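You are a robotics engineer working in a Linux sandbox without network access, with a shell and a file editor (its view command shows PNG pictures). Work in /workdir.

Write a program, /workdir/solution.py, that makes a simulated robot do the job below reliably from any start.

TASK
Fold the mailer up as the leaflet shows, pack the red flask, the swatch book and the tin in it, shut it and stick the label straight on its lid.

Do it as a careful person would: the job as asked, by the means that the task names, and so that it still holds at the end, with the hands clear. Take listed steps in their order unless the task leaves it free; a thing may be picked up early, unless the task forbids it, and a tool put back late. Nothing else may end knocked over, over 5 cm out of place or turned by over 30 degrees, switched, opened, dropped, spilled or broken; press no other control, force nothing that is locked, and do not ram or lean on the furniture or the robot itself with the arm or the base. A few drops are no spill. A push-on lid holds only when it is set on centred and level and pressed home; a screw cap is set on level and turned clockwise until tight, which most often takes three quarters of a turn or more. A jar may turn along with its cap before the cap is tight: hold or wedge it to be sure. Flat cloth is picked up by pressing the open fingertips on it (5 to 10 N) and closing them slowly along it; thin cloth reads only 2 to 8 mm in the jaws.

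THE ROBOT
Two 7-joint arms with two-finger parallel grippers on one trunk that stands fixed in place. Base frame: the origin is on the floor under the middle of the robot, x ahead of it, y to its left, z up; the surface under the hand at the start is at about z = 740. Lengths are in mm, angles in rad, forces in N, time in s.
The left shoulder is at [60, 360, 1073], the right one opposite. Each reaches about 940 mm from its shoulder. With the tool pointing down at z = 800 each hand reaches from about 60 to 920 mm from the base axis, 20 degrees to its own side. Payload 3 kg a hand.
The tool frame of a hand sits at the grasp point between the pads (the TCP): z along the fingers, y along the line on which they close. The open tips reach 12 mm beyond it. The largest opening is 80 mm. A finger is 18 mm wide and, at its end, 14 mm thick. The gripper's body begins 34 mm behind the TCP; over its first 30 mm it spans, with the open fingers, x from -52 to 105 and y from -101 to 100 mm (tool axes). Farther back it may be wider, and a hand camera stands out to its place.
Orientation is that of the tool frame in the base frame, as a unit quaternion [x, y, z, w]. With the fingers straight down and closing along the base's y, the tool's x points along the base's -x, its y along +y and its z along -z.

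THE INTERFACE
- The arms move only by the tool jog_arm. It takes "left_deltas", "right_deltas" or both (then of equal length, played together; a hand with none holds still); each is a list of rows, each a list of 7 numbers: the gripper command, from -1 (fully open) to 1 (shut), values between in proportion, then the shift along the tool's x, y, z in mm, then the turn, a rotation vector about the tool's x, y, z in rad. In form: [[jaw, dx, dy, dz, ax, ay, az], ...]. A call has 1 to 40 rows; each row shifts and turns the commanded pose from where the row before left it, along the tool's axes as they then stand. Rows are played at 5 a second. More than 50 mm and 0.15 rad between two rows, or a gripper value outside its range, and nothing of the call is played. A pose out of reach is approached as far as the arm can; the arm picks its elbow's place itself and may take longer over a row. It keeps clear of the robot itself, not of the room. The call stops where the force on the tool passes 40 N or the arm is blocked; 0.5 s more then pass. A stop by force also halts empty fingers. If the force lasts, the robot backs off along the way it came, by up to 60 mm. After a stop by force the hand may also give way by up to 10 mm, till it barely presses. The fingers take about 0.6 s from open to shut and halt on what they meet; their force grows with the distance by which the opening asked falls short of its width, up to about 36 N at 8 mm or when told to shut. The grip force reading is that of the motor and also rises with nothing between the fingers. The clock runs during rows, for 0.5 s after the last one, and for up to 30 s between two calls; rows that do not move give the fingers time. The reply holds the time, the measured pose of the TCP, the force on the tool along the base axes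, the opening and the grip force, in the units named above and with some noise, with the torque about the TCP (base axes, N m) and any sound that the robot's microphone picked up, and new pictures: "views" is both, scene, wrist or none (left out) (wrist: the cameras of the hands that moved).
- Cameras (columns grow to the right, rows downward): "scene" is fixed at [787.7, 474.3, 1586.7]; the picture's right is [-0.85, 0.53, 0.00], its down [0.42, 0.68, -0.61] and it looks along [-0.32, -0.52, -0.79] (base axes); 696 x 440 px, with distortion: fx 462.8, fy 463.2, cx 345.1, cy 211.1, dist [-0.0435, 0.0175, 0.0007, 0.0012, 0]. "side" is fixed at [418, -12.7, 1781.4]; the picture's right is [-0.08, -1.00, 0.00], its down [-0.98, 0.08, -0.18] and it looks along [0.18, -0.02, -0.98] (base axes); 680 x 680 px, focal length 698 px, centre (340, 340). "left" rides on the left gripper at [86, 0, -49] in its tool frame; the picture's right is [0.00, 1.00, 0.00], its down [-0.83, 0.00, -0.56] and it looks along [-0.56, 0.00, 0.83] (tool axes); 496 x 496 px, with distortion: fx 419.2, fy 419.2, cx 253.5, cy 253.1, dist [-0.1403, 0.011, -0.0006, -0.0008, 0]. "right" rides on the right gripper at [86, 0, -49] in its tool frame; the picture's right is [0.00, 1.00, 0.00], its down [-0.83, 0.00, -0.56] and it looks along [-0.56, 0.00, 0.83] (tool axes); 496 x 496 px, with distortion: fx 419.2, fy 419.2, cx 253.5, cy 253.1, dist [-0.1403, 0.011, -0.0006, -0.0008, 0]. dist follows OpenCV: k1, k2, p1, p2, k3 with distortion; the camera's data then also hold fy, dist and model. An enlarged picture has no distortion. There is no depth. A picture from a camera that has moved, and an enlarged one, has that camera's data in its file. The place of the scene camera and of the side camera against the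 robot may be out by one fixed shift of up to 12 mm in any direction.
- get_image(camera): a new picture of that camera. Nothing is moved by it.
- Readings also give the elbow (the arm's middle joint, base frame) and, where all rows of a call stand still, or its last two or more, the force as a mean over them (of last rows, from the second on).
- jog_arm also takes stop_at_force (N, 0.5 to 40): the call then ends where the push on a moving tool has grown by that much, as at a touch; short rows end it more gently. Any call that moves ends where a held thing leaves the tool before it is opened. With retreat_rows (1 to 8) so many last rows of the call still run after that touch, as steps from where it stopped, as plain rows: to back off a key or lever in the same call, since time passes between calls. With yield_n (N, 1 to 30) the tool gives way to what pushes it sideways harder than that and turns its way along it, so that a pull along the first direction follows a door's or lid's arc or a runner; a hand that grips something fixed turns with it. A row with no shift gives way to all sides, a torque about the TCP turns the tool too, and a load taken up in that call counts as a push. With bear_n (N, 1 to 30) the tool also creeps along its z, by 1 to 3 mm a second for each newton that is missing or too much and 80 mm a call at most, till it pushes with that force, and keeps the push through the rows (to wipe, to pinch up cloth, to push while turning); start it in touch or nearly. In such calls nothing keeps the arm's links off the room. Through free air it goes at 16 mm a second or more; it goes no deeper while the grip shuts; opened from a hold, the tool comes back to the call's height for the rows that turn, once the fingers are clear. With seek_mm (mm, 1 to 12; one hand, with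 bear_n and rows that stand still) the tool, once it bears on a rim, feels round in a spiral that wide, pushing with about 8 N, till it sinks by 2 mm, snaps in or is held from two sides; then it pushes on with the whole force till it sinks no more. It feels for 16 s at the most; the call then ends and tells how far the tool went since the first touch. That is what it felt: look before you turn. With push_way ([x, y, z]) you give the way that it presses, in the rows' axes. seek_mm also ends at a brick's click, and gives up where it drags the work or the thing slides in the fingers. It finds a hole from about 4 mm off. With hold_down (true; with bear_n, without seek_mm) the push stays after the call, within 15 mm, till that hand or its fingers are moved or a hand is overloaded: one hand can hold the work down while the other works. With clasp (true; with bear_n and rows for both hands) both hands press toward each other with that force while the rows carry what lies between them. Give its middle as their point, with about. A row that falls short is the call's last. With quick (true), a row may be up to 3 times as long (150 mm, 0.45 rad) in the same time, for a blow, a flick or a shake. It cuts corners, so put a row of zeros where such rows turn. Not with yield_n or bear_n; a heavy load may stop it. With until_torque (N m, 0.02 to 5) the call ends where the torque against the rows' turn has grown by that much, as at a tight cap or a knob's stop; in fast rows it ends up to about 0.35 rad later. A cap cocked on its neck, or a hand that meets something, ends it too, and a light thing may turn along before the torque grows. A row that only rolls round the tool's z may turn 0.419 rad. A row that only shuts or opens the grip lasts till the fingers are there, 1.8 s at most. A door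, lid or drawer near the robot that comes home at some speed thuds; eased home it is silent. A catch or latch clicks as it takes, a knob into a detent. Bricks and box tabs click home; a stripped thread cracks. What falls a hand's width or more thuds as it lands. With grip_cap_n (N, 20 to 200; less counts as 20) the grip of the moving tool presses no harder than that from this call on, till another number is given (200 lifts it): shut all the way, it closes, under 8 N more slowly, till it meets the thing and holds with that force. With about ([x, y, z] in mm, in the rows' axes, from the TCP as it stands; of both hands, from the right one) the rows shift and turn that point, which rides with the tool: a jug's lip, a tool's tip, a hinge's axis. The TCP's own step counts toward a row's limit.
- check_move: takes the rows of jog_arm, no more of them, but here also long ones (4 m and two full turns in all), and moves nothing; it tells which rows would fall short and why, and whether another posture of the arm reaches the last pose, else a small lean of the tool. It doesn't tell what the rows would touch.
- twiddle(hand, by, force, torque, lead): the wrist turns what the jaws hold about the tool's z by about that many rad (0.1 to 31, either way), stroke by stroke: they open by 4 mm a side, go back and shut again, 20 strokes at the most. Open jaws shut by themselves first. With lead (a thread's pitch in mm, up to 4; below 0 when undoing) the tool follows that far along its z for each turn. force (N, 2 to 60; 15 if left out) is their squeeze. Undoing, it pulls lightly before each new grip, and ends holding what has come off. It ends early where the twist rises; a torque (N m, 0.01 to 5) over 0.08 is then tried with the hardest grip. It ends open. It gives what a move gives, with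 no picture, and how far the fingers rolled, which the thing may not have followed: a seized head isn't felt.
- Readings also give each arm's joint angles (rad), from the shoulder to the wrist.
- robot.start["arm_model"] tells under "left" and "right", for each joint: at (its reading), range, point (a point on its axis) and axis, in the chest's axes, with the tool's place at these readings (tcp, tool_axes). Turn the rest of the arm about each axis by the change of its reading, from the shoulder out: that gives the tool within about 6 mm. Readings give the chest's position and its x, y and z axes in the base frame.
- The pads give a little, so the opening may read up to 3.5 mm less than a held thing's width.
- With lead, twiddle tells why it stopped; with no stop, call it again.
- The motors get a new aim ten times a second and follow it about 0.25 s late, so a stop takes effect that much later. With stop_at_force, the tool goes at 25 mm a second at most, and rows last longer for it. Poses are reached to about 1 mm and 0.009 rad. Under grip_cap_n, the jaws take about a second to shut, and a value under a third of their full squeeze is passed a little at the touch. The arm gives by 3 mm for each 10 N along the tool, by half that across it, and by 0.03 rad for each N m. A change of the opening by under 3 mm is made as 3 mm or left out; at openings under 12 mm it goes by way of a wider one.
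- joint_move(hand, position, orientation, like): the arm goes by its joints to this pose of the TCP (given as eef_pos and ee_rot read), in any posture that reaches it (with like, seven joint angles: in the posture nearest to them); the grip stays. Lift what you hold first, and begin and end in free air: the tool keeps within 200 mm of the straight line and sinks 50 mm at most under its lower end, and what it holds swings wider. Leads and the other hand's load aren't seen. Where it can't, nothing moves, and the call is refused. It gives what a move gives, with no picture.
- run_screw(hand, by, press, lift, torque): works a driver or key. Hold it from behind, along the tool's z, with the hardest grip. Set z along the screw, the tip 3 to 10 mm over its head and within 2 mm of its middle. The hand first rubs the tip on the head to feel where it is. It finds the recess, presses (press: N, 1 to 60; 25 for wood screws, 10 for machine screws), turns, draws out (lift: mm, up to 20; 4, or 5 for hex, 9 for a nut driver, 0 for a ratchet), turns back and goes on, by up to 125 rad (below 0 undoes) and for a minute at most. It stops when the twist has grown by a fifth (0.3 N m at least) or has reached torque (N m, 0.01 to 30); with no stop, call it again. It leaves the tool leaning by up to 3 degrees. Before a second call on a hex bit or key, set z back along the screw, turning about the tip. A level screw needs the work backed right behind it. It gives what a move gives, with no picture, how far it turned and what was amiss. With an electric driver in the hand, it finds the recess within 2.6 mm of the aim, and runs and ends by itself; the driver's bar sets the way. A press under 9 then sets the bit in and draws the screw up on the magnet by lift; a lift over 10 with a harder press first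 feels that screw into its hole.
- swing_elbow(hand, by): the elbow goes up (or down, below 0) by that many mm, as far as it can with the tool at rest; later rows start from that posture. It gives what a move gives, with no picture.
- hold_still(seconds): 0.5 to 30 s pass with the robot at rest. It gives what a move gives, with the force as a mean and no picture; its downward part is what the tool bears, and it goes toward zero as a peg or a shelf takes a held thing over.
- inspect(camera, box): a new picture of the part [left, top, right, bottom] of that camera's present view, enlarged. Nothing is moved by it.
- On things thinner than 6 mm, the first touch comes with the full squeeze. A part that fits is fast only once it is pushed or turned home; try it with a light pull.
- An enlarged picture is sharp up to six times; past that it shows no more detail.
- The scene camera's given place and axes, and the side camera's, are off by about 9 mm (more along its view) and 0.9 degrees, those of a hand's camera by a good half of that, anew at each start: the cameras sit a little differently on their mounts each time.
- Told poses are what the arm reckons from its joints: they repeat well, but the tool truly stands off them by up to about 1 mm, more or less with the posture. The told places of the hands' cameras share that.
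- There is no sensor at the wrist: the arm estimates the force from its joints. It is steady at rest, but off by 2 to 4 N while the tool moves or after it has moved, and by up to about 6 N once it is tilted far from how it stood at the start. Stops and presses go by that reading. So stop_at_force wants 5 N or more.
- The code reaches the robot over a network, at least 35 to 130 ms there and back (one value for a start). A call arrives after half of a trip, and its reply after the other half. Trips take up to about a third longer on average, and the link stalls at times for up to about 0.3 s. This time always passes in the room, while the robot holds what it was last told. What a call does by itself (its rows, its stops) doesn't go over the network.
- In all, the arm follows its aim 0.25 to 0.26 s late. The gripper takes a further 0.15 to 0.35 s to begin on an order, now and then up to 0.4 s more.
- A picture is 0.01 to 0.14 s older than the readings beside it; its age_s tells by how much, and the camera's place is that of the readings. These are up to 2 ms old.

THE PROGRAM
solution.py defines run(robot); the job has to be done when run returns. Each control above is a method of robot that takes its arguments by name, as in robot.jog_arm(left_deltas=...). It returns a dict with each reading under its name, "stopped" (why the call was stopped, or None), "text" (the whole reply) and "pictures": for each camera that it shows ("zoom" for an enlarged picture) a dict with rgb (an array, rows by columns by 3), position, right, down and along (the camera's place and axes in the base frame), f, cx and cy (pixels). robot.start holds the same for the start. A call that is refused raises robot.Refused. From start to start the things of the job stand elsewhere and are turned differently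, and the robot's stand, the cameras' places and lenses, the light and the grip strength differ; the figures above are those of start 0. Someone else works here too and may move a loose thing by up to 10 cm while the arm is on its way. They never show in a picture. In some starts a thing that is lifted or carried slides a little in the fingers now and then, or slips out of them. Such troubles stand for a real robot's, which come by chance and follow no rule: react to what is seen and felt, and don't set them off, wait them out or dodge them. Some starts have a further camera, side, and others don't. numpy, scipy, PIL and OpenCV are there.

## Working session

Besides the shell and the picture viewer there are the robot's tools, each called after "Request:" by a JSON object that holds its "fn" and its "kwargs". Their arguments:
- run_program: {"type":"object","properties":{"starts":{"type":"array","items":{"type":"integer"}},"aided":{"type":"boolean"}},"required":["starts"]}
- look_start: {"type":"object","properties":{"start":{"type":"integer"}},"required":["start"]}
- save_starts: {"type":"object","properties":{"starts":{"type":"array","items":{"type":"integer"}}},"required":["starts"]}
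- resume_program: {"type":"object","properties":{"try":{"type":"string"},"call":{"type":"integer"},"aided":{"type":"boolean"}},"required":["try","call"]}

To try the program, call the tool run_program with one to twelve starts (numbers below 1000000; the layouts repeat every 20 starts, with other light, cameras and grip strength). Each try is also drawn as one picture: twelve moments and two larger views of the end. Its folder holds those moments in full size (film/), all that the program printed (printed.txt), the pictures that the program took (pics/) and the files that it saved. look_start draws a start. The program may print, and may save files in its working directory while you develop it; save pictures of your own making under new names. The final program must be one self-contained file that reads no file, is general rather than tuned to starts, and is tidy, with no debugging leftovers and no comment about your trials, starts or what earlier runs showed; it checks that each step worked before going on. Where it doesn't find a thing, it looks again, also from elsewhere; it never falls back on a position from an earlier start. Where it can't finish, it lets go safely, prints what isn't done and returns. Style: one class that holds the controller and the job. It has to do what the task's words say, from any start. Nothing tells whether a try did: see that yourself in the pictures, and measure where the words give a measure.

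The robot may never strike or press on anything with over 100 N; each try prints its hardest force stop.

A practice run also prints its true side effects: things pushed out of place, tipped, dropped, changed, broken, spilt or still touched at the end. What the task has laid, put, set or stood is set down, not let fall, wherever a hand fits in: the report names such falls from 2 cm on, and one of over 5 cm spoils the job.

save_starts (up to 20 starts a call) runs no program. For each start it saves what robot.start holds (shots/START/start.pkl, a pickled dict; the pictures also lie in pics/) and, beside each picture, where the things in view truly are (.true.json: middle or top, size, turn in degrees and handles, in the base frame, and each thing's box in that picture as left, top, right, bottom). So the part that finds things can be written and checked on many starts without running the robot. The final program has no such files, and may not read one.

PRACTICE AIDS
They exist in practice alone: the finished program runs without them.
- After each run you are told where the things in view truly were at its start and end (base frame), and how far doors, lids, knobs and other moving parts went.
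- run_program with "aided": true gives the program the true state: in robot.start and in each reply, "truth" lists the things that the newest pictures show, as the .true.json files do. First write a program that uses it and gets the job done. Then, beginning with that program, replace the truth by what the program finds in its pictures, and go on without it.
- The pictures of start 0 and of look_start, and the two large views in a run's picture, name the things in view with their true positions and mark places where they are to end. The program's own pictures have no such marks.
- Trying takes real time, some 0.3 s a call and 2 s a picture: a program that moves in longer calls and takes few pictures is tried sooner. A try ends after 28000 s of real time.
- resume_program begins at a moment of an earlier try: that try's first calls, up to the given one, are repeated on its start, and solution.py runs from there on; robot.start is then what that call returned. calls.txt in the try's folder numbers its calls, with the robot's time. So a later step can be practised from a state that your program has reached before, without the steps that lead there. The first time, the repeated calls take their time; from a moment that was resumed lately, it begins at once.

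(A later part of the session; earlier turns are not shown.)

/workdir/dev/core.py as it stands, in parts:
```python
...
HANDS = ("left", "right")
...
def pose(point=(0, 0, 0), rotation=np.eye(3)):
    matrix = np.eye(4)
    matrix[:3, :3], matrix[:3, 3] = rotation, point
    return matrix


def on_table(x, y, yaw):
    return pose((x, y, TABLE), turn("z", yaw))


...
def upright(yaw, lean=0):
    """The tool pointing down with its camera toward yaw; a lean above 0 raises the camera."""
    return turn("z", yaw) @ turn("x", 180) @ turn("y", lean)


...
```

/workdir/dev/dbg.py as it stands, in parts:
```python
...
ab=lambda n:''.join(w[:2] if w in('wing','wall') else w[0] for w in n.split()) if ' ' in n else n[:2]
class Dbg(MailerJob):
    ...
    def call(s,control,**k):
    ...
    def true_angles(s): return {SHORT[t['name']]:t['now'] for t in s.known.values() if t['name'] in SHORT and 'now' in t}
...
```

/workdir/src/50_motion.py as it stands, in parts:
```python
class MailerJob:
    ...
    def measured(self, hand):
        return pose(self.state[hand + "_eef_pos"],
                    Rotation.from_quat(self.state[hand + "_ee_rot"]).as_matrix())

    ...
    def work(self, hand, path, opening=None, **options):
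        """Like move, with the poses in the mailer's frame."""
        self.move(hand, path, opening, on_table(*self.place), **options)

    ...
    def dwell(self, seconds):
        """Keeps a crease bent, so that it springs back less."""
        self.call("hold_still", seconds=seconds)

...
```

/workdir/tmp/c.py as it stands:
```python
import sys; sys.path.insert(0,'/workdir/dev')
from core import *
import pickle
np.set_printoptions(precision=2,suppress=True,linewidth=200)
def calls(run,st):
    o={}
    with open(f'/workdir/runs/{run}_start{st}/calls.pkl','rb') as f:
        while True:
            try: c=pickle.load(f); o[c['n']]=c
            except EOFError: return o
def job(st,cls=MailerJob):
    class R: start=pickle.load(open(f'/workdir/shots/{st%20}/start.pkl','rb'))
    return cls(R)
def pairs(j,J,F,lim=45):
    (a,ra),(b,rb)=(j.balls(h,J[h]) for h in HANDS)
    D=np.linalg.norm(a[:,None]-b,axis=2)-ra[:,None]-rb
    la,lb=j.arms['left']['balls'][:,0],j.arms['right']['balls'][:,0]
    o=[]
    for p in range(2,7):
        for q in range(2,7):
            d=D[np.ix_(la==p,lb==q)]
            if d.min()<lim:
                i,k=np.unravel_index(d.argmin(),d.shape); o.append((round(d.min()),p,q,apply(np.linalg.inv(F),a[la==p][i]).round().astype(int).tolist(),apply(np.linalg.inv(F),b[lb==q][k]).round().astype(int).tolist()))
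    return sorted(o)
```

```bash
cd /workdir; for r in 042 047 060 062 064 068; do echo "--- $r"; ls runs/${r}_start18 | tr '\n' ' '; echo; cat runs/${r}_start18/log.txt 2>/dev/null | cut -c1-210 | tail -22; done 2>&1 | head -120
```

```text
--- 042
a2.pkl a2.png a4.pkl a4.png calls.txt film film.png log.txt pics printed.txt solution.py 
[1] t=76 120 l:[  0.  -35.7  17.3] F[ 2.7 -3.5 20.5] o80 r:[-0.5 48.1 49.7] F[-2.3  7.7  0.8] o0   | bw=120 fw=70 lfe=-1 l=5 rfe=-1 ([545.0, 17.0, 741.0], -149.0, 0)
[2] t=78 60 l:[  0.  -35.7  17.3] F[ 2.4 -2.8 20.6] o80 r:[-0.4 90.1 46.8] F[0.3 0.4 0.8] o0   | bw=78 fw=70 lfe=-1 l=17 rfe=-1 ([545.0, 17.0, 741.0], -149.0, 0)
[3] t=80 let go l:[  0.6 -30.6  24.7] F[ 1.  -0.3 -1.4] o80 r:[-0.7 90.1 46.7] F[0.1 0.2 0.9] o0   | bw=74 fw=70 lfe=-1 l=18 rfe=-1 ([541.0, 22.0, 741.0], -149.0, 0)
[4] t=84 hop l:[ -0.4 -92.1  23.8] F[ 0.2 -1.  -0.2] o80 r:[-0.5 90.7 46.6] F[ 1.6 -0.6 -0.1] o0   | bw=70 fw=70 lfe=-1 l=18 rfe=-1 ([537.0, 29.0, 742.0], -149.0, 0)
[5] t=86 stop l:[ -0.1 -74.7  15.8] F[ 0.5 -1.   0.5] o80 r:[-0.6 90.6 46.6] F[ 1.8 -0.1 -0.3] o0   | bw=77 fw=71 lfe=-1 l=18 rfe=-1 ([545.0, 17.0, 742.0], -149.0, 0)
[6] t=89 100 l:[ -0.3 -75.1  15.9] F[ 0.6 -2.9  0.1] o80 r:[-0.6 61.1 53.2] F[1.9 4.  0.7] o0   | bw=101 fw=78 lfe=-1 l=18 rfe=-1 ([544.0, 18.0, 745.0], -149.0, 4)
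[7] t=91 125 l:[  0.  -75.7  15.9] F[ 0.9 -4.6  0.3] o80 r:[-0.3 43.7 47.4] F[1.1 7.  1.8] o0   | bw=125 fw=86 lfe=-1 l=14 rfe=-1 ([543.0, 19.0, 745.0], -149.0, 4)
[8] t=94 P3 l:[ -0.7 -77.1  16.1] F[-0.2 -8.4  1.3] o80 r:[-1.5 31.6 35.1] F[ 3.1 11.7 11.5] o0   | bw=140 fw=107 lbe=-7 l=-4 rbe=-6 tf=-2 ([541.0, 24.0, 741.0], -149.0, 0)
[10] t=107 dwell l:[ -0.7 -77.1  16.1] F[-0.2 -8.6  1.4] o80 r:[-1.8 30.5 33.8] F[0.5 9.2 9.3] o0   | bw=143 fw=108 lbe=-15 l=-8 rbe=-15 tf=-2 ([541.0, 24.0, 741.0], -149.0, 0)
[11] t=110 off l:[ -0.2 -74.8  16. ] F[0.  0.2 0.1] o80 r:[ -0.8 230.3  66.8] F[0.9 0.4 0.7] o0   | bw=84 fw=81 lbe=-1 rbe=-1 ([544.0, 18.0, 741.0], -149.0, 0)
[12] t=112 clear l:[   0.2 -109.9  129.9] F[ 1.4  0.3 -1.1] o80 r:[ -1.3 265.  212.2] F[1.  1.1 0.3] o0   | bw=84 fw=81 tf=-1 ([544.0, 18.0, 741.0], -149.0, 0)
[16] t=123 grip l:[-60.  -56.4  32.8] F[-0.3 -0.4  0.2] o3 r:[251.1 333.8 310.6] F[ 2.8  0.3 -1.3] o0   | bw=82 fw=90 lbe=-1 rbe=-1 ([544.0, 18.0, 742.0], -149.0, 0)
[19] t=128 B l:[-59.2 -55.7  32.7] F[-2.  -1.4  8.3] o3 r:[467.5 -39.4 310.7] F[ 2.2 -2.1  0.4] o0   | bw=81 fw=90 lbe=-1 rbe=-1 ([540.0, 70.0, 741.0], -90.0, 0)
--- 047
a1.pkl a1.png calls.txt film film.png log.txt pics printed.txt solution.py 
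[4] t=208 ear-1 peak l:[-76.4 -54.7  22.6] F[-0.2 -1.3 12.3] o3 r:[119.1 -20.1  41.1] F[1.  0.1 0.6] o80   | fw=92 lbe=76 lfe=86 rbe=-11 rfe=137 ([540.0, 71.0, 742.0], -90.0, 0)
[6] t=219 ear-1 off r:[179.4 -33.8  91.3] F[ 0.3 -0.2  0.5] o80   | fw=92 lbe=76 lfe=86 rbe=-11 rfe=80 ([540.0, 71.0, 742.0], -90.0, 0)
[8] t=227 ear1 peak l:[-76.7 -54.8  22.6] F[-0.5 -1.7 11.6] o3 r:[119.7  24.8  40. ] F[ 2.2 -2.3 -0.5] o80   | fw=92 lbe=76 lfe=86 rbe=139 rfe=80 ([541.0, 72.0, 742.0], -89.0, 0)
[10] t=238 ear1 off r:[183.7  40.6  88.5] F[ 1.1 -3.3  0.3] o80   | fw=92 lbe=76 lfe=86 rbe=82 ([541.0, 71.0, 742.0], -90.0, 0)
[14] t=245 edge l:[-75.9 -55.5  22.6] F[-0.1 -0.7 10.4] o3 r:[222.4  -5.7  12.4] F[ 5.1 -2.   7.6] o0   | fw=92 lbe=76 lfe=86 rbe=82 rfe=80 ([541.0, 70.0, 742.0], -90.0, 0)
[15] t=249 e r:[192.9  -6.8  84.4] F[ 1.9 -2.6 -0.2] o0   | fw=90 lbe=76 lfe=86 rbe=82 rfe=82 riw=14 row=24 rwt=19 ([540.0, 71.0, 742.0], -90.0, 0)
[16] t=252 e r:[154.5  -6.7 114.1] F[ 2.7 -1.1  0.6] o0   | fw=91 lbe=76 lfe=86 rbe=82 rfe=83 row=17 rwt=4 ([540.0, 71.0, 742.0], -90.0, 0)
[17] t=255 off r:[225.8  -6.5  46. ] F[ 0.6 -1.7  0.5] o0   | fw=91 lbe=76 lfe=86 rbe=82 rfe=83 row=17 rwt=4 ([540.0, 71.0, 741.0], -90.0, 0)
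[18] t=260 e2 r:[148.3  -6.1 101.5] F[ 2.3 -0.5  0.6] o0   | fw=91 lbe=76 lfe=86 rbe=82 rfe=88 riw=8 row=58 rwt=14 ([541.0, 71.0, 741.0], -90.0, 0)
[19] t=264 up r:[116.3  -6.5  88.9] F[0.5 0.6 3.2] o56   | fw=92 lbe=76 lfe=86 rbe=90 rfe=90 riw=12 row=90 rwt=20 ([540.0, 71.0, 741.0], -90.0, 0)
[20] t=266 t66 r:[98.  -6.  72.8] F[3.8 0.1 2.6] o56   | fw=92 lbe=76 lfe=86 rbe=92 rfe=90 riw=13 row=90 rwt=51 ([541.0, 72.0, 742.0], -90.0, 0)
[26] t=280 rolled r:[85.  -6.  30.4] F[ 0.6 -0.8  0. ] o20   | bw=82 fw=92 lbe=76 lfe=86 rbe=89 rfe=90 riw=94 row=89 rwt=71 ([541.0, 72.0, 741.0], -90.0, 0)
[32] t=293 over l:[-95.9   0.5  69.7] F[2.2 1.8 0. ] o80 r:[85.3 -5.8 30.3] F[ 1.  -0.5  1.5] o20   | fw=83 lbe=76 lfe=86 rbe=89 rfe=89 riw=93 row=89 rwt=72 ([542.0, 71.0, 741.0], -90.0, 0)
[33] t=294 58 80 l:[-95.9   0.8  67.3] F[2.6 2.1 0. ] o80   | fw=83 lbe=76 lfe=86 rbe=89 rfe=89 riw=93 row=89 rwt=72 ([542.0, 71.0, 741.0], -90.0, 0)
[34] t=296 56.5 74 l:[-96.    0.5  65.7] F[2.5 2.2 0.3] o74   | fw=83 lbe=77 lfe=86 rbe=89 rfe=89 riw=93 row=89 rwt=72 ([542.0, 71.0, 741.0], -90.0, 0)
[35] t=297 55 68 l:[-95.9   0.6  65. ] F[2.1 1.8 4.2] o67   | fw=84 lbe=77 lfe=86 rbe=89 rfe=89 riw=93 row=89 rwt=72 ([542.0, 71.0, 741.0], -90.0, 0)
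[36] t=298 53.5 62 l:[-96.    0.8  64.5] F[3.  3.6 5.4] o61   | fw=86 lbe=76 lfe=85 rbe=89 rfe=89 riw=93 row=89 rwt=72 ([542.0, 71.0, 742.0], -90.0, 0)
[37] t=299 52 56 l:[-96.1   1.   63.3] F[1.8 1.5 6.3] o56   | fw=89 lbe=76 lfe=85 rbe=89 rfe=89 riw=93 row=89 rwt=72 ([542.0, 71.0, 741.0], -90.0, 0)
[38] t=300 50 50 l:[-96.2   0.7  62.4] F[ 1.4  0.3 11.3] o51   | fw=92 lbe=76 lfe=85 rbe=90 rfe=90 riw=93 row=89 rwt=72 ([542.0, 71.0, 741.0], -90.0, 0)
[39] t=302 48 47 l:[-95.8   0.9  62.1] F[ 2.1  1.3 14.4] o48   | fw=92 lbe=78 lfe=85 rbe=90 rfe=90 riw=93 row=89 rwt=72 ([542.0, 71.0, 742.0], -90.0, 0)
--- 060
calls.txt film film.png log.txt pics printed.txt solution.py 
--- 062
calls.txt film film.png log.txt pics printed.txt solution.py 
released [88.7, 72.5, 93.0] [72.79, 5.12] [83.9, 83.9, 89.3, 89.3] z 30.5 20.3 [-0.6, -0.9, -0.3] [542.0, 71.0, 742.0]
9 [89.9, 69.3, 109.4] [85.53, 3.27] [83.4, 83.8, 89.5, 89.5] z 30.6 10.0 [-1.6, -1.2, 2.7] [543.0, 72.0, 741.0]
press [89.8, 73.1, 107.1] [86.85, 2.83] [83.2, 83.8, 89.5, 89.5] z 25.9 9.4 [-2.1, -0.5, 5.3] [543.0, 72.0, 741.0]
press [89.7, 76.4, 103.8] [86.74, 2.46] [83.2, 83.8, 89.5, 89.5] z 25.3 9.4 [-1.6, 0.5, 9.9] [543.0, 72.0, 742.0]
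press [89.6, 78.8, 101.6] [86.88, 2.19] [83.3, 83.8, 89.5, 89.5] z 25.0 9.2 [-3.9, -1.1, 17.8] [543.0, 73.0, 742.0]
press [89.6, 79.0, 101.4] [86.87, 2.16] [83.3, 83.8, 89.5, 89.5] z 24.9 9.2 [-4.1, -3.6, 24.2] [543.0, 73.0, 742.0]
  ~ heard: click, click
press [89.6, 80.2, 100.2] [86.84, 2.02] [83.4, 83.8, 89.5, 89.5] z 24.8 9.2 [-5.7, -5.1, 30.9] [543.0, 73.0, 742.0]
open [89.5, 80.3, 98.9] [85.67, 2.03] [87.5, 87.6, 89.5, 89.5] z 24.9 40.2 [-1.2, -0.2, 1.2] [543.0, 72.0, 741.0]
up [89.5, 80.3, 98.9] [85.67, 2.03] [87.5, 87.6, 89.5, 89.5] z 86.4 40.2 [-1.8, -1.1, 0.9] [543.0, 72.0, 741.0]
--- 064
calls.txt film film.png log.txt pics printed.txt solution.py 
tilted [88.8, 71.4, 94.1] [72.82, 5.21] [87.6, 82.2, 89.4, None] z 30.6 20.2 1.2 [-1.7, -1.5, 0.7] [541.0, 71.0, 742.0]
9 [90.0, 68.8, 94.1] [70.42, 5.76] [87.6, 82.6, 89.6, None] z 29.9 9.2 9.1 [-0.8, -4.6, 0.5] [541.0, 71.0, 742.0]
press [90.4, 69.7, 94.1] [71.2, 5.25] [87.6, 82.7, 89.8, None] z 29.3 9.4 9.8 [-4.0, -6.3, 12.1] [541.0, 72.0, 741.0]
press [90.1, 71.3, 94.1] [72.66, 4.78] [87.6, 82.8, 89.6, None] z 26.1 9.4 9.2 [-0.8, -5.0, 13.2] [541.0, 72.0, 741.0]
press [90.1, 73.0, 94.1] [74.2, 4.19] [87.6, 82.9, 89.6, None] z 25.6 9.4 9.6 [-2.3, -5.8, 18.2] [541.0, 72.0, 741.0]
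press [90.0, 78.0, 94.1] [78.84, 2.76] [87.6, 83.3, 89.6, None] z 25.1 9.4 9.8 [-3.7, -7.0, 22.6] [541.0, 72.0, 741.0]
  ~ heard: click, click
press [90.0, 81.4, 94.1] [82.05, 2.0] [87.9, 87.8, 89.5, None] z 24.6 9.4 9.4 [-7.3, -10.1, 32.1] [541.0, 72.0, 741.0]
open [89.5, 81.0, 94.1] [81.68, 2.18] [88.2, 87.9, 89.5, None] z 24.9 40.4 0.0 [-1.5, 0.4, 2.6] [540.0, 71.0, 742.0]
up [89.5, 81.0, 98.2] [85.66, 1.95] [88.2, 87.9, 89.5, None] z 86.5 40.4 0.0 [-0.7, -0.1, 0.7] [540.0, 71.0, 742.0]
--- 068
a1.pkl a1.png calls.txt film film.png log.txt pics printed.txt solution.py 
[0] t=349 start l:[-77.7   0.2  49.9] F[-0.2  0.4  3.4] o42 r:[ 55.3 -58.1  36.1] F[0.4 0.4 8.1] o3   | bw=88 fw=88 lbe=89 lfe=89 liw=31 low=86 lwt=91 rfe=90 riw=98 row=90 rwt=81 ([541.0, 72.0, 741.0], -90.0, 0
[1] t=351 (96.5, 31, 34, -4) l:[-79.7  -0.6  41.9] F[ 0.2 -0.2  2.3] o33   | bw=88 fw=88 lbe=89 lfe=89 liw=45 low=88 lwt=98 rfe=90 riw=98 row=90 rwt=81 ([540.0, 73.0, 741.0], -90.0, 0)
[2] t=353 (97, 27, 28, -8) l:[-81.8  -0.6  37.4] F[ 2.  -0.9  2. ] o28   | bw=88 fw=88 lbe=90 lfe=90 liw=56 low=90 lwt=99 rfe=90 riw=98 row=90 rwt=81 ([540.0, 73.0, 742.0], -90.0, 0)
[3] t=355 (96.5, 24, 22, -5) l:[-84.1  -0.7  35.5] F[ 3.  -1.7  3.7] o24   | bw=88 fw=88 lbe=89 lfe=89 liw=62 low=89 lwt=98 rfe=90 riw=98 row=90 rwt=81 ([540.0, 73.0, 741.0], -90.0, 0)
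[4] t=356 (95.5, 22, 16, -1) l:[-86.4  -0.4  36.5] F[ 4.7 -1.3  4.8] o18   | bw=88 fw=88 lbe=89 lfe=89 liw=82 low=89 lwt=84 rfe=90 riw=98 row=90 rwt=81 ([540.0, 73.0, 741.0], -90.0, 0)
[5] t=358 (94.5, 21, 11, 3) l:[-88.5  -0.2  36.5] F[ 4.4 -1.4  8.8] o14   | bw=88 fw=88 lbe=89 lfe=89 liw=97 low=89 lwt=74 rfe=90 riw=98 row=90 rwt=81 ([540.0, 73.0, 741.0], -90.0, 0)
[6] t=360 (94, 21, 8, 4) l:[-89.5  -0.1  36.5] F[ 5.2 -2.9  9.3] o13   | bw=88 fw=88 lbe=89 lfe=89 liw=101 low=89 lwt=72 rfe=90 riw=98 row=90 rwt=81 ([540.0, 73.0, 741.0], -90.0, 0)
[7] t=362 7.5 l:[-88.4  -0.2  36.1] F[ 1.8 -4.2 15.9] o13   | bw=88 fw=88 lbe=90 lfe=90 liw=103 low=90 lwt=71 rfe=90 riw=98 row=90 rwt=81 ([540.0, 73.0, 741.0], -90.0, 0)
  ~ heard: click, click
[8] t=364 press l:[-90.3   0.8  25.7] F[-0.4 -0.3 11.6] o9   | bw=89 fw=88 lbe=90 lfe=90 liw=99 low=90 lwt=82 rfe=90 riw=98 row=90 rwt=81 ([540.0, 73.0, 741.0], -90.0, 0)
[11] t=368 latched? l:[-89.8   0.1 111.3] F[-0.  -1.  -0.5] o30   | fw=90 lbe=90 lfe=90 liw=97 low=90 lwt=82 l=-12 rfe=90 riw=98 row=90 rwt=81 ([540.0, 72.0, 744.0], -90.0, 2)
[12] t=368 end l:[-89.8   0.1 111.3] F[-0.  -1.  -0.5] o30 r:[ 55.2 -58.4  35.9] F[-1.  -0.8  5.7] o3   | bw=89 fw=90 lfe=90 liw=97 low=90 lwt=82 l=-12 rfe=90 riw=98 row=90 rwt=81 ([540.0, 72.0, 744.0], -90.0, 
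```

```bash
cd /workdir; grep -n "" runs/087_start18/calls.txt | sed -n '1,3p;285,315p' | cut -c1-140; grep -o "^\[[0-9]*\] t=[0-9]*\|fr=[0-9]*" runs/087_start18/trace.txt | paste -sd' ' | sed 's/ \[/\n[/g' | grep fr= | awk '{if($3!=p)printf "%s %s %s; ",$1,$2,$3; p=$3}'; cat solution.py
```

```text
1:1 2.8 s jog_arm
2:2 5.4 s jog_arm
3:3 5.5 s get_image
285:285 622.1 s jog_arm
286:286 622.2 s get_image
287:287 627.8 s jog_arm
288:288 631.5 s jog_arm
289:289 636.1 s jog_arm
290:290 636.2 s check_move
291:291 640.2 s jog_arm
292:292 640.3 s get_image
293:293 640.5 s check_move
294:294 643.3 s jog_arm
295:295 643.4 s get_image
296:296 649.7 s jog_arm
297:297 651.3 s jog_arm
298:298 655.3 s jog_arm
299:299 658.7 s jog_arm
300:300 660.9 s jog_arm
301:301 662.9 s jog_arm
302:302 664.7 s jog_arm
303:303 666.3 s jog_arm
304:304 667.9 s jog_arm
305:305 669.6 s jog_arm
306:306 671.3 s jog_arm
307:307 672.5 s jog_arm
308:308 674.2 s jog_arm
309:309 675.2 s jog_arm
310:310 677.0 s jog_arm
311:311 679.0 s jog_arm
312:312 680.6 s jog_arm
313:313 682.0 s jog_arm
314:314 683.4 s jog_arm
315:315 684.5 s jog_arm
[42] t=99 fr=32; [43] t=101 fr=11; [45] t=108 fr=135; [47] t=119 fr=80; [60] t=151 fr=87; [61] t=156 fr=86; [62] t=157 fr=87; [63] t=159 fr=80; [74] t=183 fr=76; [75] t=185 fr=72; [156] t=380 fr=88; [157] t=385 fr=86; [158] t=386 fr=87; [169] t=423 fr=88; [173] t=428 fr=80; [191] t=471 fr=88; [198] t=491 fr=87; [199] t=499 fr=88; [207] t=514 fr=80; [230] t=558 fr=88; [231] t=563 fr=86; [232] t=564 fr=87; [233] t=568 fr=88; [237] t=578 fr=87; [239] t=584 fr=88; [242] t=598 fr=87; [245] t=615 fr=88; [246] t=619 fr=87; [252] t=636 fr=88; [274] t=682 fr=87; [295] t=731 fr=88; [301] t=748 fr=85; [303] t=759 fr=88; [308] t=768 fr=92; [309] t=771 fr=80; import sys; sys.path.insert(0,'/workdir/dev')
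from dbg import *
def run(robot): go(robot)
```

```bash
cd /workdir; cat > dev/exp.py <<'E'
"helpers for resumed experiments"
from dbg import *
def load(run,n):
    with open(f'/workdir/runs/{run}/calls.pkl','rb') as f:
        while True:
            c=pickle.load(f)
            if c['n']==n: return c
def revive(robot,run,n,state,cls=Dbg):
    b=cls(robot); _,d=pickle.load(open(f'/workdir/runs/{run}/state{state}.pkl','rb')); b.__dict__.update(d)
    c=load(run,n); b.place,b.angles,b.n=c['place'],c['angles'],n
    for h in HANDS: b.jaws[h]=0 if b.state[h+'_opening']<5 else b.state[h+'_opening']
    return b
def pop():
    q=open('/workdir/tmp/queue.txt').read().split(); open('/workdir/tmp/queue.txt','w').write(' '.join(q[1:] or q)); return q[0]
def fine(b,tag,names,hands=('right',)):
    T=b.true_angles(); F=on_table(*b.place)
    print(tag,*[f'{ab(n)}={T.get(n)}' for n in names],*[f"{(np.linalg.inv(F)@b.measured(h))[:3,3].round(1)} F{(np.array(b.state[h+'_contact_force'])@F[:3,:3]).round().astype(int)} o{b.state[h+'_opening']:.1f}" for h in hands],'CLICK'*b.clicked)
E
cat > solution.py <<'E'
import sys; sys.path.insert(0,'/workdir/dev')
from exp import *
def run(robot):
    b=revive(robot,'087_start18',270,4); v=pop(); b.jaws['right']=8; h='right'
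    b.call('get_image',camera='scene')
    A=lambda z,x=0,y=0:pose((89.2+x,y,z),upright(-90))
    R=lambda t:fine(b,t,['front','back','right top','right lining','right back ear'])
    R(v)
    try:
      if v=='dither':
        b.work(h,A(30),14,wait=3); R('loose')
        for z in(26,23,21):
            b.work(h,A(z),mm=1.6,wait=1); R(f'z{z}')
            b.work(h,[A(z,x) for x in(2,2,-2,-2)*3+(0,)],wait=1); R('dith')
        b.work(h,A(21),7.5,wait=4); R('clamp')
        for z in(18,15,13):
            if not b.clicked: b.work(h,A(z),mm=1.6,wait=2); R(f'z{z}')
      if v=='dwell':
        b.work(h,A(30),7.5,wait=5)
        b.work(h,A(15),mm=1.6,wait=2); R('press')
        for k in range(4):
            b.dwell(4); R('dwell')
        for k in range(5):
            if b.clicked: break
            b.work(h,[A(25),A(15)],mm=2.5,wait=2); R('cycle')
    except RuntimeError as e: R(str(e)[:40])
E
echo "dither dwell" > tmp/queue.txt
```

```text
(no output)
```

Request:
{"fn": "resume_program", "kwargs": {"try": "087_start18", "call": 309, "aided": true}}

```text
start 18: the program ran to its end; ended at 697 s after 12 calls; force stops 1, the hardest at 42 N; side effects: proof box front is still touched; proof box right side is still touched; proof box right inner is still touched; proof box right roll is still touched; picture: runs/088_start18/film.png
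truly, at the start (base frame, mm): mailer middle [542.0, 18.0, 742.0], turned -149.0 degrees; red flask middle [513.0, 276.0, 749.0], turned 25.0 degrees; mailer inside top [544.0, 15.0, 743.0], turned -149.0 degrees; swatch book middle [590.0, 340.0, 748.0], turned 2.0 degrees; tin middle [415.0, 385.0, 749.0], turned -53.0 degrees; label middle [451.0, -357.0, 815.0], turned -65.0 degrees; mailer tuck flap middle [667.0, -192.0, 741.0], turned to 0.0 degrees (shut 90.0, open 0.0); mailer lid middle [627.0, -125.0, 742.0], turned to 0.0 degrees (shut 90.0, open 0.0); mailer left lid wing middle [715.0, -74.0, 742.0], turned to 0.0 degrees (shut 90.0, open 0.0); mailer right lid wing middle [540.0, -178.0, 742.0], turned to -0.0 degrees (shut 90.0, open 0.0); mailer back wall middle [585.0, -54.0, 742.0], turned to -0.1 degrees (shut 90.0, open 0.0); mailer left front ear middle [598.0, 148.0, 742.0], turned to -0.0 degrees (shut 90.0, open 0.0); label feeder middle [491.0, -338.0, 777.0], turned -65.0 degrees; mailer left back ear middle [683.0, 6.0, 742.0], turned to -0.0 degrees (shut 90.0, open 0.0); mailer right back ear middle [486.0, -112.0, 742.0], turned to -0.0 degrees (shut 90.0, open 0.0); mailer leaflet middle [882.0, 18.0, 873.0], turned -90.0 degrees
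truly, at the end (base frame, mm): mailer middle [511.0, 104.0, 741.0], turned -90.0 degrees; red flask middle [510.0, 404.0, 749.0], turned 90.0 degrees; mailer inside top [515.0, 104.0, 743.0], turned -90.0 degrees; swatch book middle [590.0, 340.0, 748.0], turned 2.0 degrees; tin middle [415.0, 385.0, 749.0], turned -53.0 degrees; label middle [451.0, -357.0, 815.0], turned -65.0 degrees; mailer right outer wall middle [510.0, 10.0, 769.0], turned to 89.9 degrees (shut 90.0, open 0.0); mailer right inner wall middle [510.0, 17.0, 771.0], turned to 100.6 degrees (shut 90.0, open 0.0); mailer right wall top middle [510.0, 14.0, 797.0], turned to 79.8 degrees (shut 90.0, open 0.0); mailer right back ear middle [545.0, 13.0, 770.0], turned to 89.5 degrees (shut 90.0, open 0.0); mailer right front ear middle [477.0, 14.0, 769.0], turned to 89.5 degrees (shut 90.0, open 0.0); mailer left front ear middle [478.0, 198.0, 769.0], turned to 79.4 degrees (shut 90.0, open 0.0); mailer front wall middle [453.0, 104.0, 769.0], turned to 87.5 degrees (shut 90.0, open 0.0); mailer left outer wall middle [511.0, 225.0, 742.0], turned to 0.9 degrees (shut 90.0, open 0.0); mailer left back ear middle [546.0, 197.0, 770.0], turned to 80.6 degrees (shut 90.0, open 0.0); mailer back wall middle [570.0, 103.0, 769.0], turned to 83.4 degrees (shut 90.0, open 0.0)
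truly, parts that move: mailer tuck flap turns from 90 (shut) to 0 (open) degrees: 0 at the start, -1.4 to 5.6 on the way, -1.3 at the end; mailer lid turns from 90 (shut) to 0 (open) degrees: 0 at the start, -34.5 to 33.3 on the way, -15.2 at the end; mailer left lid wing turns from 90 (shut) to 0 (open) degrees: 0 at the start, -1.5 to 0.1 on the way, -1.3 at the end; mailer right lid wing turns from 90 (shut) to 0 (open) degrees: -0 at the start, -0.1 to 0.2 on the way, -0.1 at the end; mailer back wall turns from 90 (shut) to 0 (open) degrees: -0.1 at the start, -0.1 to 144 on the way, 83.4 at the end; mailer left front ear turns from 90 (shut) to 0 (open) degrees: -0 at the start, -1.8 to 135.2 on the way, 79.4 at the end; mailer left back ear turns from 90 (shut) to 0 (open) degrees: -0 at the start, -21.4 to 141 on the way, 80.6 at the end; mailer right back ear turns from 90 (shut) to 0 (open) degrees: -0 at the start, -21.4 to 139.8 on the way, 89.5 at the end
dither fr=87.5 ba=80.5 rt=53.0 rl=122.5 rbe=89.9 [89.8  0.1 33.1] F[-6 -1  1] o11.0 
loose fr=87.6 ba=80.9 rt=54.7 rl=121.1 rbe=89.9 [90.7  0.7 29.5] F[-2 -1  3] o14.3 
z26 fr=87.6 ba=81.3 rt=56.3 rl=120.1 rbe=89.9 [90.8  1.3 27. ] F[-2 -1  6] o14.3 
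dith fr=87.6 ba=81.9 rt=60.0 rl=116.9 rbe=89.7 [91.   1.6 26.7] F[-2 -1  6] o14.2 
z23 fr=87.6 ba=82.0 rt=63.6 rl=113.5 rbe=89.6 [90.7  1.6 26.5] F[ 0 -2 12] o14.0 
dith fr=87.6 ba=82.6 rt=68.9 rl=108.6 rbe=89.9 [90.8  1.5 26. ] F[ 1 -2 11] o14.0 
z21 fr=87.6 ba=82.7 rt=69.4 rl=108.2 rbe=89.6 [90.8  1.5 25.7] F[ 2 -3 16] o14.0 
dith fr=87.5 ba=82.7 rt=69.3 rl=108.2 rbe=89.6 [90.7  1.6 25.7] F[ 1 -2 17] o14.0 
clamp fr=87.5 ba=82.9 rt=72.0 rl=108.2 rbe=89.8 [90.   1.7 25.5] F[-1 -3 16] o9.2 
z18 fr=87.5 ba=82.9 rt=72.5 rl=107.6 rbe=89.8 [89.9  1.7 25.5] F[ 1 -4 23] o9.2 
z15 fr=87.5 ba=83.1 rt=74.9 rl=105.3 rbe=89.6 [90.   1.8 25.2] F[ 2 -5 27] o9.4 
z13 fr=87.5 ba=83.3 rt=79.6 rl=100.8 rbe=89.5 [90.1  1.9 24.7] F[ 3 -6 31] o9.4
```

Request:
{"fn": "resume_program", "kwargs": {"try": "087_start18", "call": 309, "aided": true}}

```text
start 18: the program ran to its end; ended at 699 s after 7 calls; force stops 0; side effects: proof box front is still touched; proof box right side is still touched; proof box right inner is still touched; proof box right roll is still touched; picture: runs/089_start18/film.png
truly, at the start (base frame, mm): mailer middle [542.0, 18.0, 742.0], turned -149.0 degrees; red flask middle [513.0, 276.0, 749.0], turned 25.0 degrees; mailer inside top [544.0, 15.0, 743.0], turned -149.0 degrees; swatch book middle [590.0, 340.0, 748.0], turned 2.0 degrees; tin middle [415.0, 385.0, 749.0], turned -53.0 degrees; label middle [451.0, -357.0, 815.0], turned -65.0 degrees; mailer tuck flap middle [667.0, -192.0, 741.0], turned to 0.0 degrees (shut 90.0, open 0.0); mailer lid middle [627.0, -125.0, 742.0], turned to 0.0 degrees (shut 90.0, open 0.0); mailer left lid wing middle [715.0, -74.0, 742.0], turned to 0.0 degrees (shut 90.0, open 0.0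); mailer right lid wing middle [540.0, -178.0, 742.0], turned to -0.0 degrees (shut 90.0, open 0.0); mailer back wall middle [585.0, -54.0, 742.0], turned to -0.1 degrees (shut 90.0, open 0.0); mailer left front ear middle [598.0, 148.0, 742.0], turned to -0.0 degrees (shut 90.0, open 0.0); label feeder middle [491.0, -338.0, 777.0], turned -65.0 degrees; mailer left back ear middle [683.0, 6.0, 742.0], turned to -0.0 degrees (shut 90.0, open 0.0); mailer right back ear middle [486.0, -112.0, 742.0], turned to -0.0 degrees (shut 90.0, open 0.0); mailer leaflet middle [882.0, 18.0, 873.0], turned -90.0 degrees
truly, at the end (base frame, mm): mailer middle [511.0, 104.0, 741.0], turned -90.0 degrees; mailer inside top [515.0, 104.0, 743.0], turned -90.0 degrees; swatch book middle [590.0, 340.0, 748.0], turned 2.0 degrees; label middle [451.0, -357.0, 815.0], turned -65.0 degrees; mailer right outer wall middle [510.0, 11.0, 769.0], turned to 89.6 degrees (shut 90.0, open 0.0); mailer right wall top middle [510.0, 14.0, 797.0], turned to 83.5 degrees (shut 90.0, open 0.0); mailer right front ear middle [478.0, 14.0, 769.0], turned to 89.5 degrees (shut 90.0, open 0.0); mailer left front ear middle [478.0, 199.0, 769.0], turned to 79.4 degrees (shut 90.0, open 0.0); mailer front wall middle [453.0, 104.0, 769.0], turned to 87.5 degrees (shut 90.0, open 0.0); mailer left outer wall middle [511.0, 225.0, 742.0], turned to 0.9 degrees (shut 90.0, open 0.0); mailer back wall middle [568.0, 104.0, 769.0], turned to 87.5 degrees (shut 90.0, open 0.0); mailer right lid wing middle [586.0, 2.0, 850.0], turned to -0.1 degrees (shut 90.0, open 0.0); mailer lid middle [586.0, 104.0, 849.0], turned to -15.2 degrees (shut 90.0, open 0.0); mailer left lid wing middle [587.0, 206.0,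 850.0], turned to -1.2 degrees (shut 90.0, open 0.0); mailer tuck flap middle [611.0, 104.0, 924.0], turned to -1.1 degrees (shut 90.0, open 0.0); label feeder middle [491.0, -338.0, 777.0], turned -65.0 degrees
truly, parts that move: mailer tuck flap turns from 90 (shut) to 0 (open) degrees: 0 at the start, -1.1 to 0 on the way, -1.1 at the end; mailer lid turns from 90 (shut) to 0 (open) degrees: 0 at the start, -15.2 to 0 on the way, -15.2 at the end; mailer left lid wing turns from 90 (shut) to 0 (open) degrees: 0 at the start, -1.2 to 0 on the way, -1.2 at the end; mailer right lid wing turns from 90 (shut) to 0 (open) degrees: -0 at the start, -0.1 to -0 on the way, -0.1 at the end; mailer back wall turns from 90 (shut) to 0 (open) degrees: -0.1 at the start, -0.1 to 87.5 on the way, 87.5 at the end; mailer left front ear turns from 90 (shut) to 0 (open) degrees: -0 at the start, -0 to 79.4 on the way, 79.4 at the end; mailer left back ear turns from 90 (shut) to 0 (open) degrees: -0 at the start, -0 to -0 on the way, -0 at the end; mailer right back ear turns from 90 (shut) to 0 (open) degrees: -0 at the start, -0 to -0 on the way, -0 at the end
dwell fr=87.5 ba=80.5 rt=53.0 rl=122.6 rbe=None [89.8  0.1 33.1] F[-6 -1  1] o11.0 
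press fr=87.5 ba=82.0 rt=64.8 rl=114.9 rbe=None [90.2  1.3 26.1] F[ 6 -8 32] o9.2 
dwell fr=87.3 ba=82.9 rt=75.3 rl=105.0 rbe=None [89.9  1.5 25.1] F[ 5 -6 29] o9.4 
dwell fr=87.4 ba=87.3 rt=81.5 rl=98.9 rbe=None [89.9  1.7 24.6] F[ 5 -4 26] o9.4 CLICK
dwell fr=87.4 ba=87.5 rt=82.8 rl=97.6 rbe=None [89.8  1.8 24.4] F[ 4 -3 26] o9.4 CLICK
dwell fr=87.5 ba=87.5 rt=83.5 rl=96.9 rbe=None [89.7  1.9 24.3] F[ 4 -3 26] o9.4 CLICK
```

```bash
cd /workdir; cat tmp/dry.py tmp/k2.py; cat src/35_things.py | head -30
```

```text
import sys; sys.path.insert(0,'/workdir/dev')
from core import *
import pickle,time,traceback
np.set_printoptions(precision=0,suppress=True,linewidth=200)
class Dry(MailerJob):
    tries=1
    def __init__(s,st):
        class R:
            start=pickle.load(open(f'/workdir/shots/{st%20}/start.pkl','rb'))
            class Refused(Exception): pass
            def check_move(**k): return {'text':''}
        super().__init__(R); s.place,s.things,s.edge,s.room=pickle.load(open(f'/workdir/tmp/map{st}.pkl','rb'))
        s.cmd=dict(s.aim); s.gaps={}; s.t=0; s.width=0; s.pics=0; s.calls=0
    def where(s):
        f=[x for x in traceback.extract_stack() if x.filename.endswith('core.py') and x.name not in('call','move','move_both','work','grip','dwell','snap','travel','attempt','run','approach','carry')]
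        return f[-1].name if f[-1].name not in('park',) or len(f)<2 else f[-2].name+'.park'
    def call(s,c,**k):
        s.calls+=1
        if c=='hold_still': s.t+=k['seconds']
        if c!='jog_arm': return {'stopped':None,'text':''}
        w=s.where(); s.t+=.7
        for i in range(len(next(iter(k.values())))):
            s.t+=.2
            for h in HANDS:
                if h+'_deltas' in k:
                    r=k[h+'_deltas'][i]; assert np.linalg.norm(r[1:4])<=50 and np.linalg.norm(r[4:])<=.15
                    s.cmd[h]=s.cmd[h]@pose(r[1:4],spin(r[4:])); q=s.follow(h,[s.cmd[h]],s.joints(h))
                    if q is None: s.gaps[w+' REACH '+h]=-99
                    else: s.state[h+'_joint angles']=q
                    s.state[h+'_eef_pos']=s.cmd[h][:3,3]; s.state[h+'_ee_rot']=Rotation.from_matrix(s.cmd[h][:3,:3]).as_quat()
                    s.state[h+'_opening']=max(40-40*r[0],s.width if h=='left' and s.width else 3)
            s.gaps[w]=min(s.gaps.get(w,999),s.arm_gap({h:s.joints(h) for h in HANDS}))
        s.clicked=True
        return {'stopped':None,'text':''}
    def survey(s): s.park(*HANDS)
    def snap(s,h): s.pics+=1
    def feel(s,h,start,way): s.work(h,pose(4*vec(*way))@start); return 4
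    def look(s,*hands,scan=None):
        points = placed(CORNERS, s.place, s.angles)
        target = (points.min(axis=0) + points.max(axis=0)) / 2 * (1, 1, 0.7) + (0, 0, 0.3 * TABLE)
        src=itertools.cycle([s.outlooks(h, target, 30, 440, (65, 125, 95, 30)) for h in hands]); v=[]
        for _ in range(4*len(hands)):
            v+=itertools.islice(next(src),1)
            if len(v)>1: return
        s.gaps['NO LOOK '+str(hands)]=-99
    def approach(s,hand,goal,opening=None):
        goal, opening = goal if isinstance(goal, tuple) else (goal, opening)
        s.travel(hand,on_table(*s.place)@goal,opening); s.pics+=1
    def spot(s,name,*a): return (1,s.things[name]) if name in s.things else (1,s.place)
    def pick_up(s,n): s.width=2*ITEMS[n][0]; return super().pick_up(n)
    def put_aside(s,n,sp): super().put_aside(n,sp); s.width=0; s.o.append('aside '+n)
    def pack(s,n): super().pack(n); s.width=0
    def report(s,t): traceback.print_exc()
    def job(s,first=0,last=99):
        s.o=[]
        for i,(n,f) in list(enumerate(s.steps()))[first:last+1]:
            s.gaps={}; s.attempt(f); bad={k:round(v) for k,v in s.gaps.items() if v<30}
            s.o.append(f'{i}:{s.place}'*(i in(2,3,4,5))+(f' {i}{bad}' if bad else ''))
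        return ' '.join(x for x in s.o if x)
if __name__=='__main__':
    for st in map(int,sys.argv[1:]):
        t=time.time(); j=Dry(st); print(st,j.job(),'| T',round(j.t),'pics',j.pics,'calls',j.calls,'cpu',round(time.time()-t),flush=True)
from c import *
def jac(j,h,q):
    arm=j.arms[h]; F=j.links(h,q); tool=F[-1]@arm['tool']
    ax=np.einsum("nij,nj->ni",F[:,:3,:3],arm['axes']); p=np.einsum("nij,nj->ni",F[:,:3,:3],arm['points'])+F[:,:3,3]
    return tool,np.vstack([np.cross(ax,tool[:3,3]-p).T/300,ax.T])
def fol(j,h,P,q,gain,home):
    for g in P:
        for it in range(4):
            t,J=jac(j,h,q); e=np.r_[(g[:3,3]-t[:3,3])/300,rotvec(g[:3,:3]@t[:3,:3].T)]
            I=J.T@np.linalg.inv(J@J.T+1e-4*np.eye(6)); hw=gain*(home-q)*(it==0)
            q=q+hw+I@(e-J@hw)
    return q
if __name__=='__main__':
  D=[]
  for st in (18,0,7):
    j=job(st); C=calls('087',st)
    for n in range(2,max(C)):
      c=C[n]
      if c['control']!='jog_arm': continue
      for h in HANDS:
        R=c['args'].get(h+'_deltas')
        if not R: continue
        T=C[n-1]['tools'][h]; P=[]
        for r in R: T=T@pose(r[1:4],spin(r[4:])); P.append(T)
        if np.linalg.norm(T[:3,3]-c['tools'][h][:3,3])>10 or len(R)<8: continue
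        q=fol(j,h,P,C[n-1]['joints'][h],0,0); _,J=jac(j,h,c['joints'][h]); N=np.linalg.svd(J)[2][-1]; N*=np.sign(N[2])
        D.append((st,n,c['fn'],h,len(R),c['joints'][h],(c['joints'][h]-q)@N,N,j.arms[h]['rest'],j.arm_gap(c['joints'])))
  print(np.percentile([abs(d[6]) for d in D],[25,50,75,90,99]))
  for d in D[:75]: print(d[1],d[2][:10],d[3][0],d[4],d[5],'%.2f'%d[6],'home %.2f'%((d[8]-d[5])@d[7]),round(d[9]))


def warmth(rgb):
    red, _, blue = cv2.split(rgb)
    return np.clip((red - blue) / (red + blue + 0.1) / 0.3 - 0.9, 0, 1)


def blueness(rgb):
    red, _, blue = cv2.split(rgb)
    return np.clip((blue - red - 0.05) / 0.2, 0, 1)


def whiteness(rgb):
    return np.log(np.clip(rgb[..., 1], 0.65, None))


LIKE = 0.65                            # the least likeness at which a thing counts as found
ITEMS = {"red flask": (22, 46), "swatch book": (16, 44), "tin": (24, 24)}    # half width and length
GRASP_HEIGHT = {"red flask": 18, "swatch book": 17, "tin": 19}
PLACE_IN_BOX = {"red flask": (-31, 26.5), "swatch book": (37, 26.5), "tin": (3, 34)}    # X and height of the tool

# How a thing looks from above: its colour, the height of its outline, and patches of that colour
# (half width, from and to along its length, level), the first of them being its surroundings.
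LOOKS = {
    "red flask": (warmth, 13, [(31, -55, 55, 0), (22, -46, 27, 1), (8, 27, 46, 1), (10, -36, 20, 0.6)]),
    "swatch book": (whiteness, 16, [(25, -53, 53, 0), (16, -44, 44, 1), (5, -37, 37, 0.2)]),
    "tin": (blueness, 17, [(33, -33, 33, 0), (24, -24, 24, 1), (12, -12, 12, 0.4)]),
    "label": (whiteness, 75, [(42, -50, 54, 0), (42, -7, 54, -0.6), (28, -38, 38, 1), (21, -32, -5, 0.2), (21, -5, 30, 0.5)]),
}
```

```bash
cd /workdir; grep -h "~\[\|!!\[" runs/087_*/log.txt runs/086_*/log.txt | cut -c1-260 | sed 's/\[[0-9]*\]//' | sort | uniq -c | sort -rn | head -30; grep -h "feel" runs/087_start18/trace.txt | cut -c1-110 | head -30
```

```text
      6   ~ left hand out of reach, approached as far as the arm can: row 1 (row 1: the arm would meet the other arm; short by 10.0 mm and 0.0 rad)
      3   !! stopped in row 20 (left hand): the force on the tool passed its limit at 42 N (the readings are from after the stop); the commanded pose is now the measured one
      2   ~ right hand out of reach, approached as far as the arm can: row 28 (row 28: the arm is stretched; short by 5.0 mm and 0.017 rad)
      2   ~ left hand out of reach, approached as far as the arm can: row 15 (row 15: joint 1 at its end (1 is at the shoulder); short by 5.0 mm and 0.035 rad)
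      2   ~ left hand out of reach, approached as far as the arm can: row 11 (row 11: joint 1 at its end (1 is at the shoulder); short by 7.0 mm and 0.052 rad)
      2   ~ left hand out of reach, approached as far as the arm can: row 1 (row 1: joint 1 at its end (1 is at the shoulder); short by 7.0 mm and 0.0 rad)
      1   ~ right hand out of reach, approached as far as the arm can: row 5 (row 5: joint 5, 6 at its end (1 is at the shoulder); short by 12.0 mm and 0.0 rad)
      1   ~ right hand out of reach, approached as far as the arm can: row 32 (row 32: the arm would meet the other arm; short by 9.0 mm and 0.0 rad)
      1   ~ right hand out of reach, approached as far as the arm can: row 3 (row 3: joint 5, 6 at its end (1 is at the shoulder); short by 34.0 mm and 0.07 rad)
      1   ~ right hand out of reach, approached as far as the arm can: row 2 (row 2: joint 5, 6 at its end (1 is at the shoulder); short by 43.0 mm and 0.105 rad)
      1   ~ right hand out of reach, approached as far as the arm can: row 2 (row 2: joint 5, 6 at its end (1 is at the shoulder); short by 26.0 mm and 0.052 rad)
      1   ~ right hand out of reach, approached as far as the arm can: row 2 (row 2: joint 5, 6 at its end (1 is at the shoulder); short by 11.0 mm and 0.035 rad)
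      1   ~ right hand out of reach, approached as far as the arm can: row 1 (row 1: joint 5, 6 at its end (1 is at the shoulder); short by 20.0 mm and 0.0 rad)
      1   ~ left hand out of reach, approached as far as the arm can: row 7 (row 7: joint 1, 6 at its end (1 is at the shoulder); short by 6.0 mm and 0.035 rad)
      1   ~ left hand out of reach, approached as far as the arm can: row 4 (row 4: the arm would meet the other arm; short by 42.0 mm and 0.0 rad)
      1   ~ left hand out of reach, approached as far as the arm can: row 4 (row 4: the arm would meet the other arm; short by 36.0 mm and 0.0 rad)
      1   ~ left hand out of reach, approached as far as the arm can: row 14 (row 14: joint 1 at its end (1 is at the shoulder); short by 5.0 mm and 0.017 rad)
      1   !! stopped in row 3 (right hand): the held thing left the tool; the commanded pose is now the measured one
      1   !! stopped in row 3 (right hand): the force on the tool passed its limit at 40 N (the readings are from after the stop); the commanded pose is now the measured one
      1   !! stopped in row 21 (right hand): the force on the tool passed its limit at 44 N (the readings are from after the stop); the commanded pose is now the measured one
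      1   !! stopped in row 2 (left hand): the force on the tool passed its limit at 40 N (the readings are from after the stop); the commanded pose is now the measured one
      1   !! stopped in row 19 (right hand): the force on the tool passed its limit at 43 N (the readings are from after the stop); the commanded pose is now the measured one
      1   !! stopped in row 19 (left hand): the force on the tool passed its limit at 42 N (the readings are from after the stop); the commanded pose is now the measured one
      1   !! stopped in row 17 (right hand): the force on the tool passed its limit at 45 N (the readings are from after the stop); the commanded pose is now the measured one
      1   !! stopped in row 12 (left hand): the held thing left the tool; the commanded pose is now the measured one
[29] t=80 feel:669 l:[ -26 -172   18] F[ 0 -1  1] o80 r:[-29  45  18] F[ 6 -2 16] o80 |  err [-0.1 -1.2  0.1] 
[30] t=82 feel:669 l:[ -26 -172   17] F[0 0 1] o80 r:[-29  45  18] F[ 6 -2 16] o80 |  err [-0.1 -1.2  0.1] gap
[31] t=82 feel:669 l:[ -27 -172   16] F[0 0 0] o80 r:[-29  45  18] F[ 5 -2 16] o80 |  err [-0.1 -1.2  0.1] gap
[32] t=84 feel:669 l:[ -27 -172   15] F[0 0 1] o80 r:[-29  45  18] F[ 5 -2 16] o80 |  err [-0.1 -1.2  0.1] gap
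[33] t=84 feel:669 l:[ -27 -173   14] F[0 0 0] o80 r:[-29  45  18] F[ 5 -2 16] o80 |  err [-0.1 -1.2  0.1] gap
[34] t=86 feel:669 l:[ -27 -172   14] F[0 0 2] o80 r:[-29  45  18] F[ 5 -2 16] o80 |  err [-0.1 -1.2  0.1] gap
[35] t=86 feel:669 l:[ -27 -172   14] F[ 0 -1  5] o80 r:[-30  45  18] F[ 5 -2 16] o80 |  err [-0.1 -1.2  0.1] 
[37] t=89 feel:669 l:[ -27 -168   15] F[ 0 -1  0] o80 r:[-30  45  18] F[ 5 -2 16] o80 |  err [-0.1 -1.2  0.1] 
[38] t=90 feel:669 l:[ -27 -167   15] F[ 1 -1  0] o80 r:[-30  45  18] F[ 5 -2 16] o80 |  err [-0.1 -1.2  0.1] 
[39] t=91 feel:669 l:[ -27 -166   15] F[ 0 -2  0] o80 r:[-30  45  18] F[ 5 -2 16] o80 |  err [-0.1 -1.2  0.1] 
[40] t=92 feel:669 l:[ -27 -166   15] F[ 1 -3  0] o80 r:[-30  45  18] F[ 5 -2 16] o80 |  err [-0.1 -1.2  0.1] 
[41] t=93 feel:669 l:[ -27 -165   15] F[ 0 -5  2] o79 r:[-30  45  18] F[ 5 -2 16] o80 |  err [-0.1 -1.2  0.1] 
[77] t=188 feel:669 l:[  0 -35  18] F[ 2 -5 17] o80 r:[  0 290  16] F[2 0 1] o0 | fr=72 err [-0.9 -1.6 -0.2] g
[78] t=189 feel:669 l:[  0 -35  18] F[ 2 -5 17] o80 r:[  0 290  15] F[0 0 1] o0 | fr=72 err [-0.9 -1.6 -0.2] g
[79] t=190 feel:669 l:[  0 -35  18] F[ 2 -5 16] o80 r:[  0 290  14] F[0 0 0] o0 | fr=72 err [-0.9 -1.6 -0.2] g
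[80] t=191 feel:669 l:[  0 -35  18] F[ 2 -4 16] o80 r:[  0 290  13] F[1 0 0] o0 | fr=72 err [-0.9 -1.6 -0.2] g
[81] t=192 feel:669 l:[  0 -35  18] F[ 2 -4 16] o80 r:[  0 290  12] F[ 1 -1  1] o0 | fr=72 err [-0.9 -1.6 -0.2
[82] t=193 feel:669 l:[  0 -35  18] F[ 2 -4 16] o80 r:[  0 290  12] F[ 2 -1  4] o0 | fr=72 err [-0.9 -1.6 -0.2
[83] t=194 feel:669 l:[  0 -35  18] F[ 2 -4 16] o80 r:[  0 290  12] F[ 3 -2  6] o0 | fr=72 err [-0.9 -1.6 -0.2
[85] t=196 feel:669 l:[  0 -35  18] F[ 2 -4 16] o80 r:[  0 286  13] F[ 2 -1  1] o0 | fr=72 err [-0.2 -0.8 -0.2
[86] t=197 feel:669 l:[  0 -35  18] F[ 2 -4 16] o80 r:[  0 285  13] F[ 1 -1  2] o0 | fr=72 err [-0.2 -0.8 -0.2
[87] t=198 feel:669 l:[  0 -35  18] F[ 2 -4 16] o80 r:[  0 285  13] F[ 1 -1  2] o0 | fr=72 err [-0.2 -0.8 -0.2
[120] t=289 feel:669 l:[  0 -35  17] F[ 1 -4 16] o80 r:[  0 290  16] F[0 0 3] o0 | fr=72 err [-0.1 -1.2 -0.2] 
[121] t=290 feel:669 l:[  0 -35  17] F[ 1 -4 16] o80 r:[  0 290  16] F[1 0 1] o0 | fr=72 err [-0.1 -1.2 -0.2] 
[122] t=291 feel:669 l:[  0 -35  17] F[ 1 -4 16] o80 r:[  0 290  15] F[1 1 2] o0 | fr=72 err [-0.1 -1.2 -0.2] 
[123] t=292 feel:669 l:[  0 -35  17] F[ 1 -4 16] o80 r:[  0 290  14] F[2 0 1] o0 | fr=72 err [-0.1 -1.2 -0.2] 
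[124] t=293 feel:669 l:[  0 -35  17] F[ 1 -4 16] o80 r:[  0 289  13] F[2 0 1] o0 | fr=72 err [-0.1 -1.2 -0.2] 
[125] t=294 feel:669 l:[  0 -35  17] F[ 1 -4 16] o80 r:[  0 290  12] F[3 0 2] o0 | fr=72 err [-0.1 -1.2 -0.2] 
[126] t=295 feel:669 l:[  0 -35  17] F[ 1 -4 16] o80 r:[  0 290  12] F[3 0 4] o0 | fr=72 err [-0.1 -1.2 -0.2] 
[128] t=298 feel:669 l:[  0 -35  17] F[ 1 -4 16] o80 r:[  0 286  14] F[ 1  1 -2] o0 | fr=72 err [-0.1 -1.2 -0.
```

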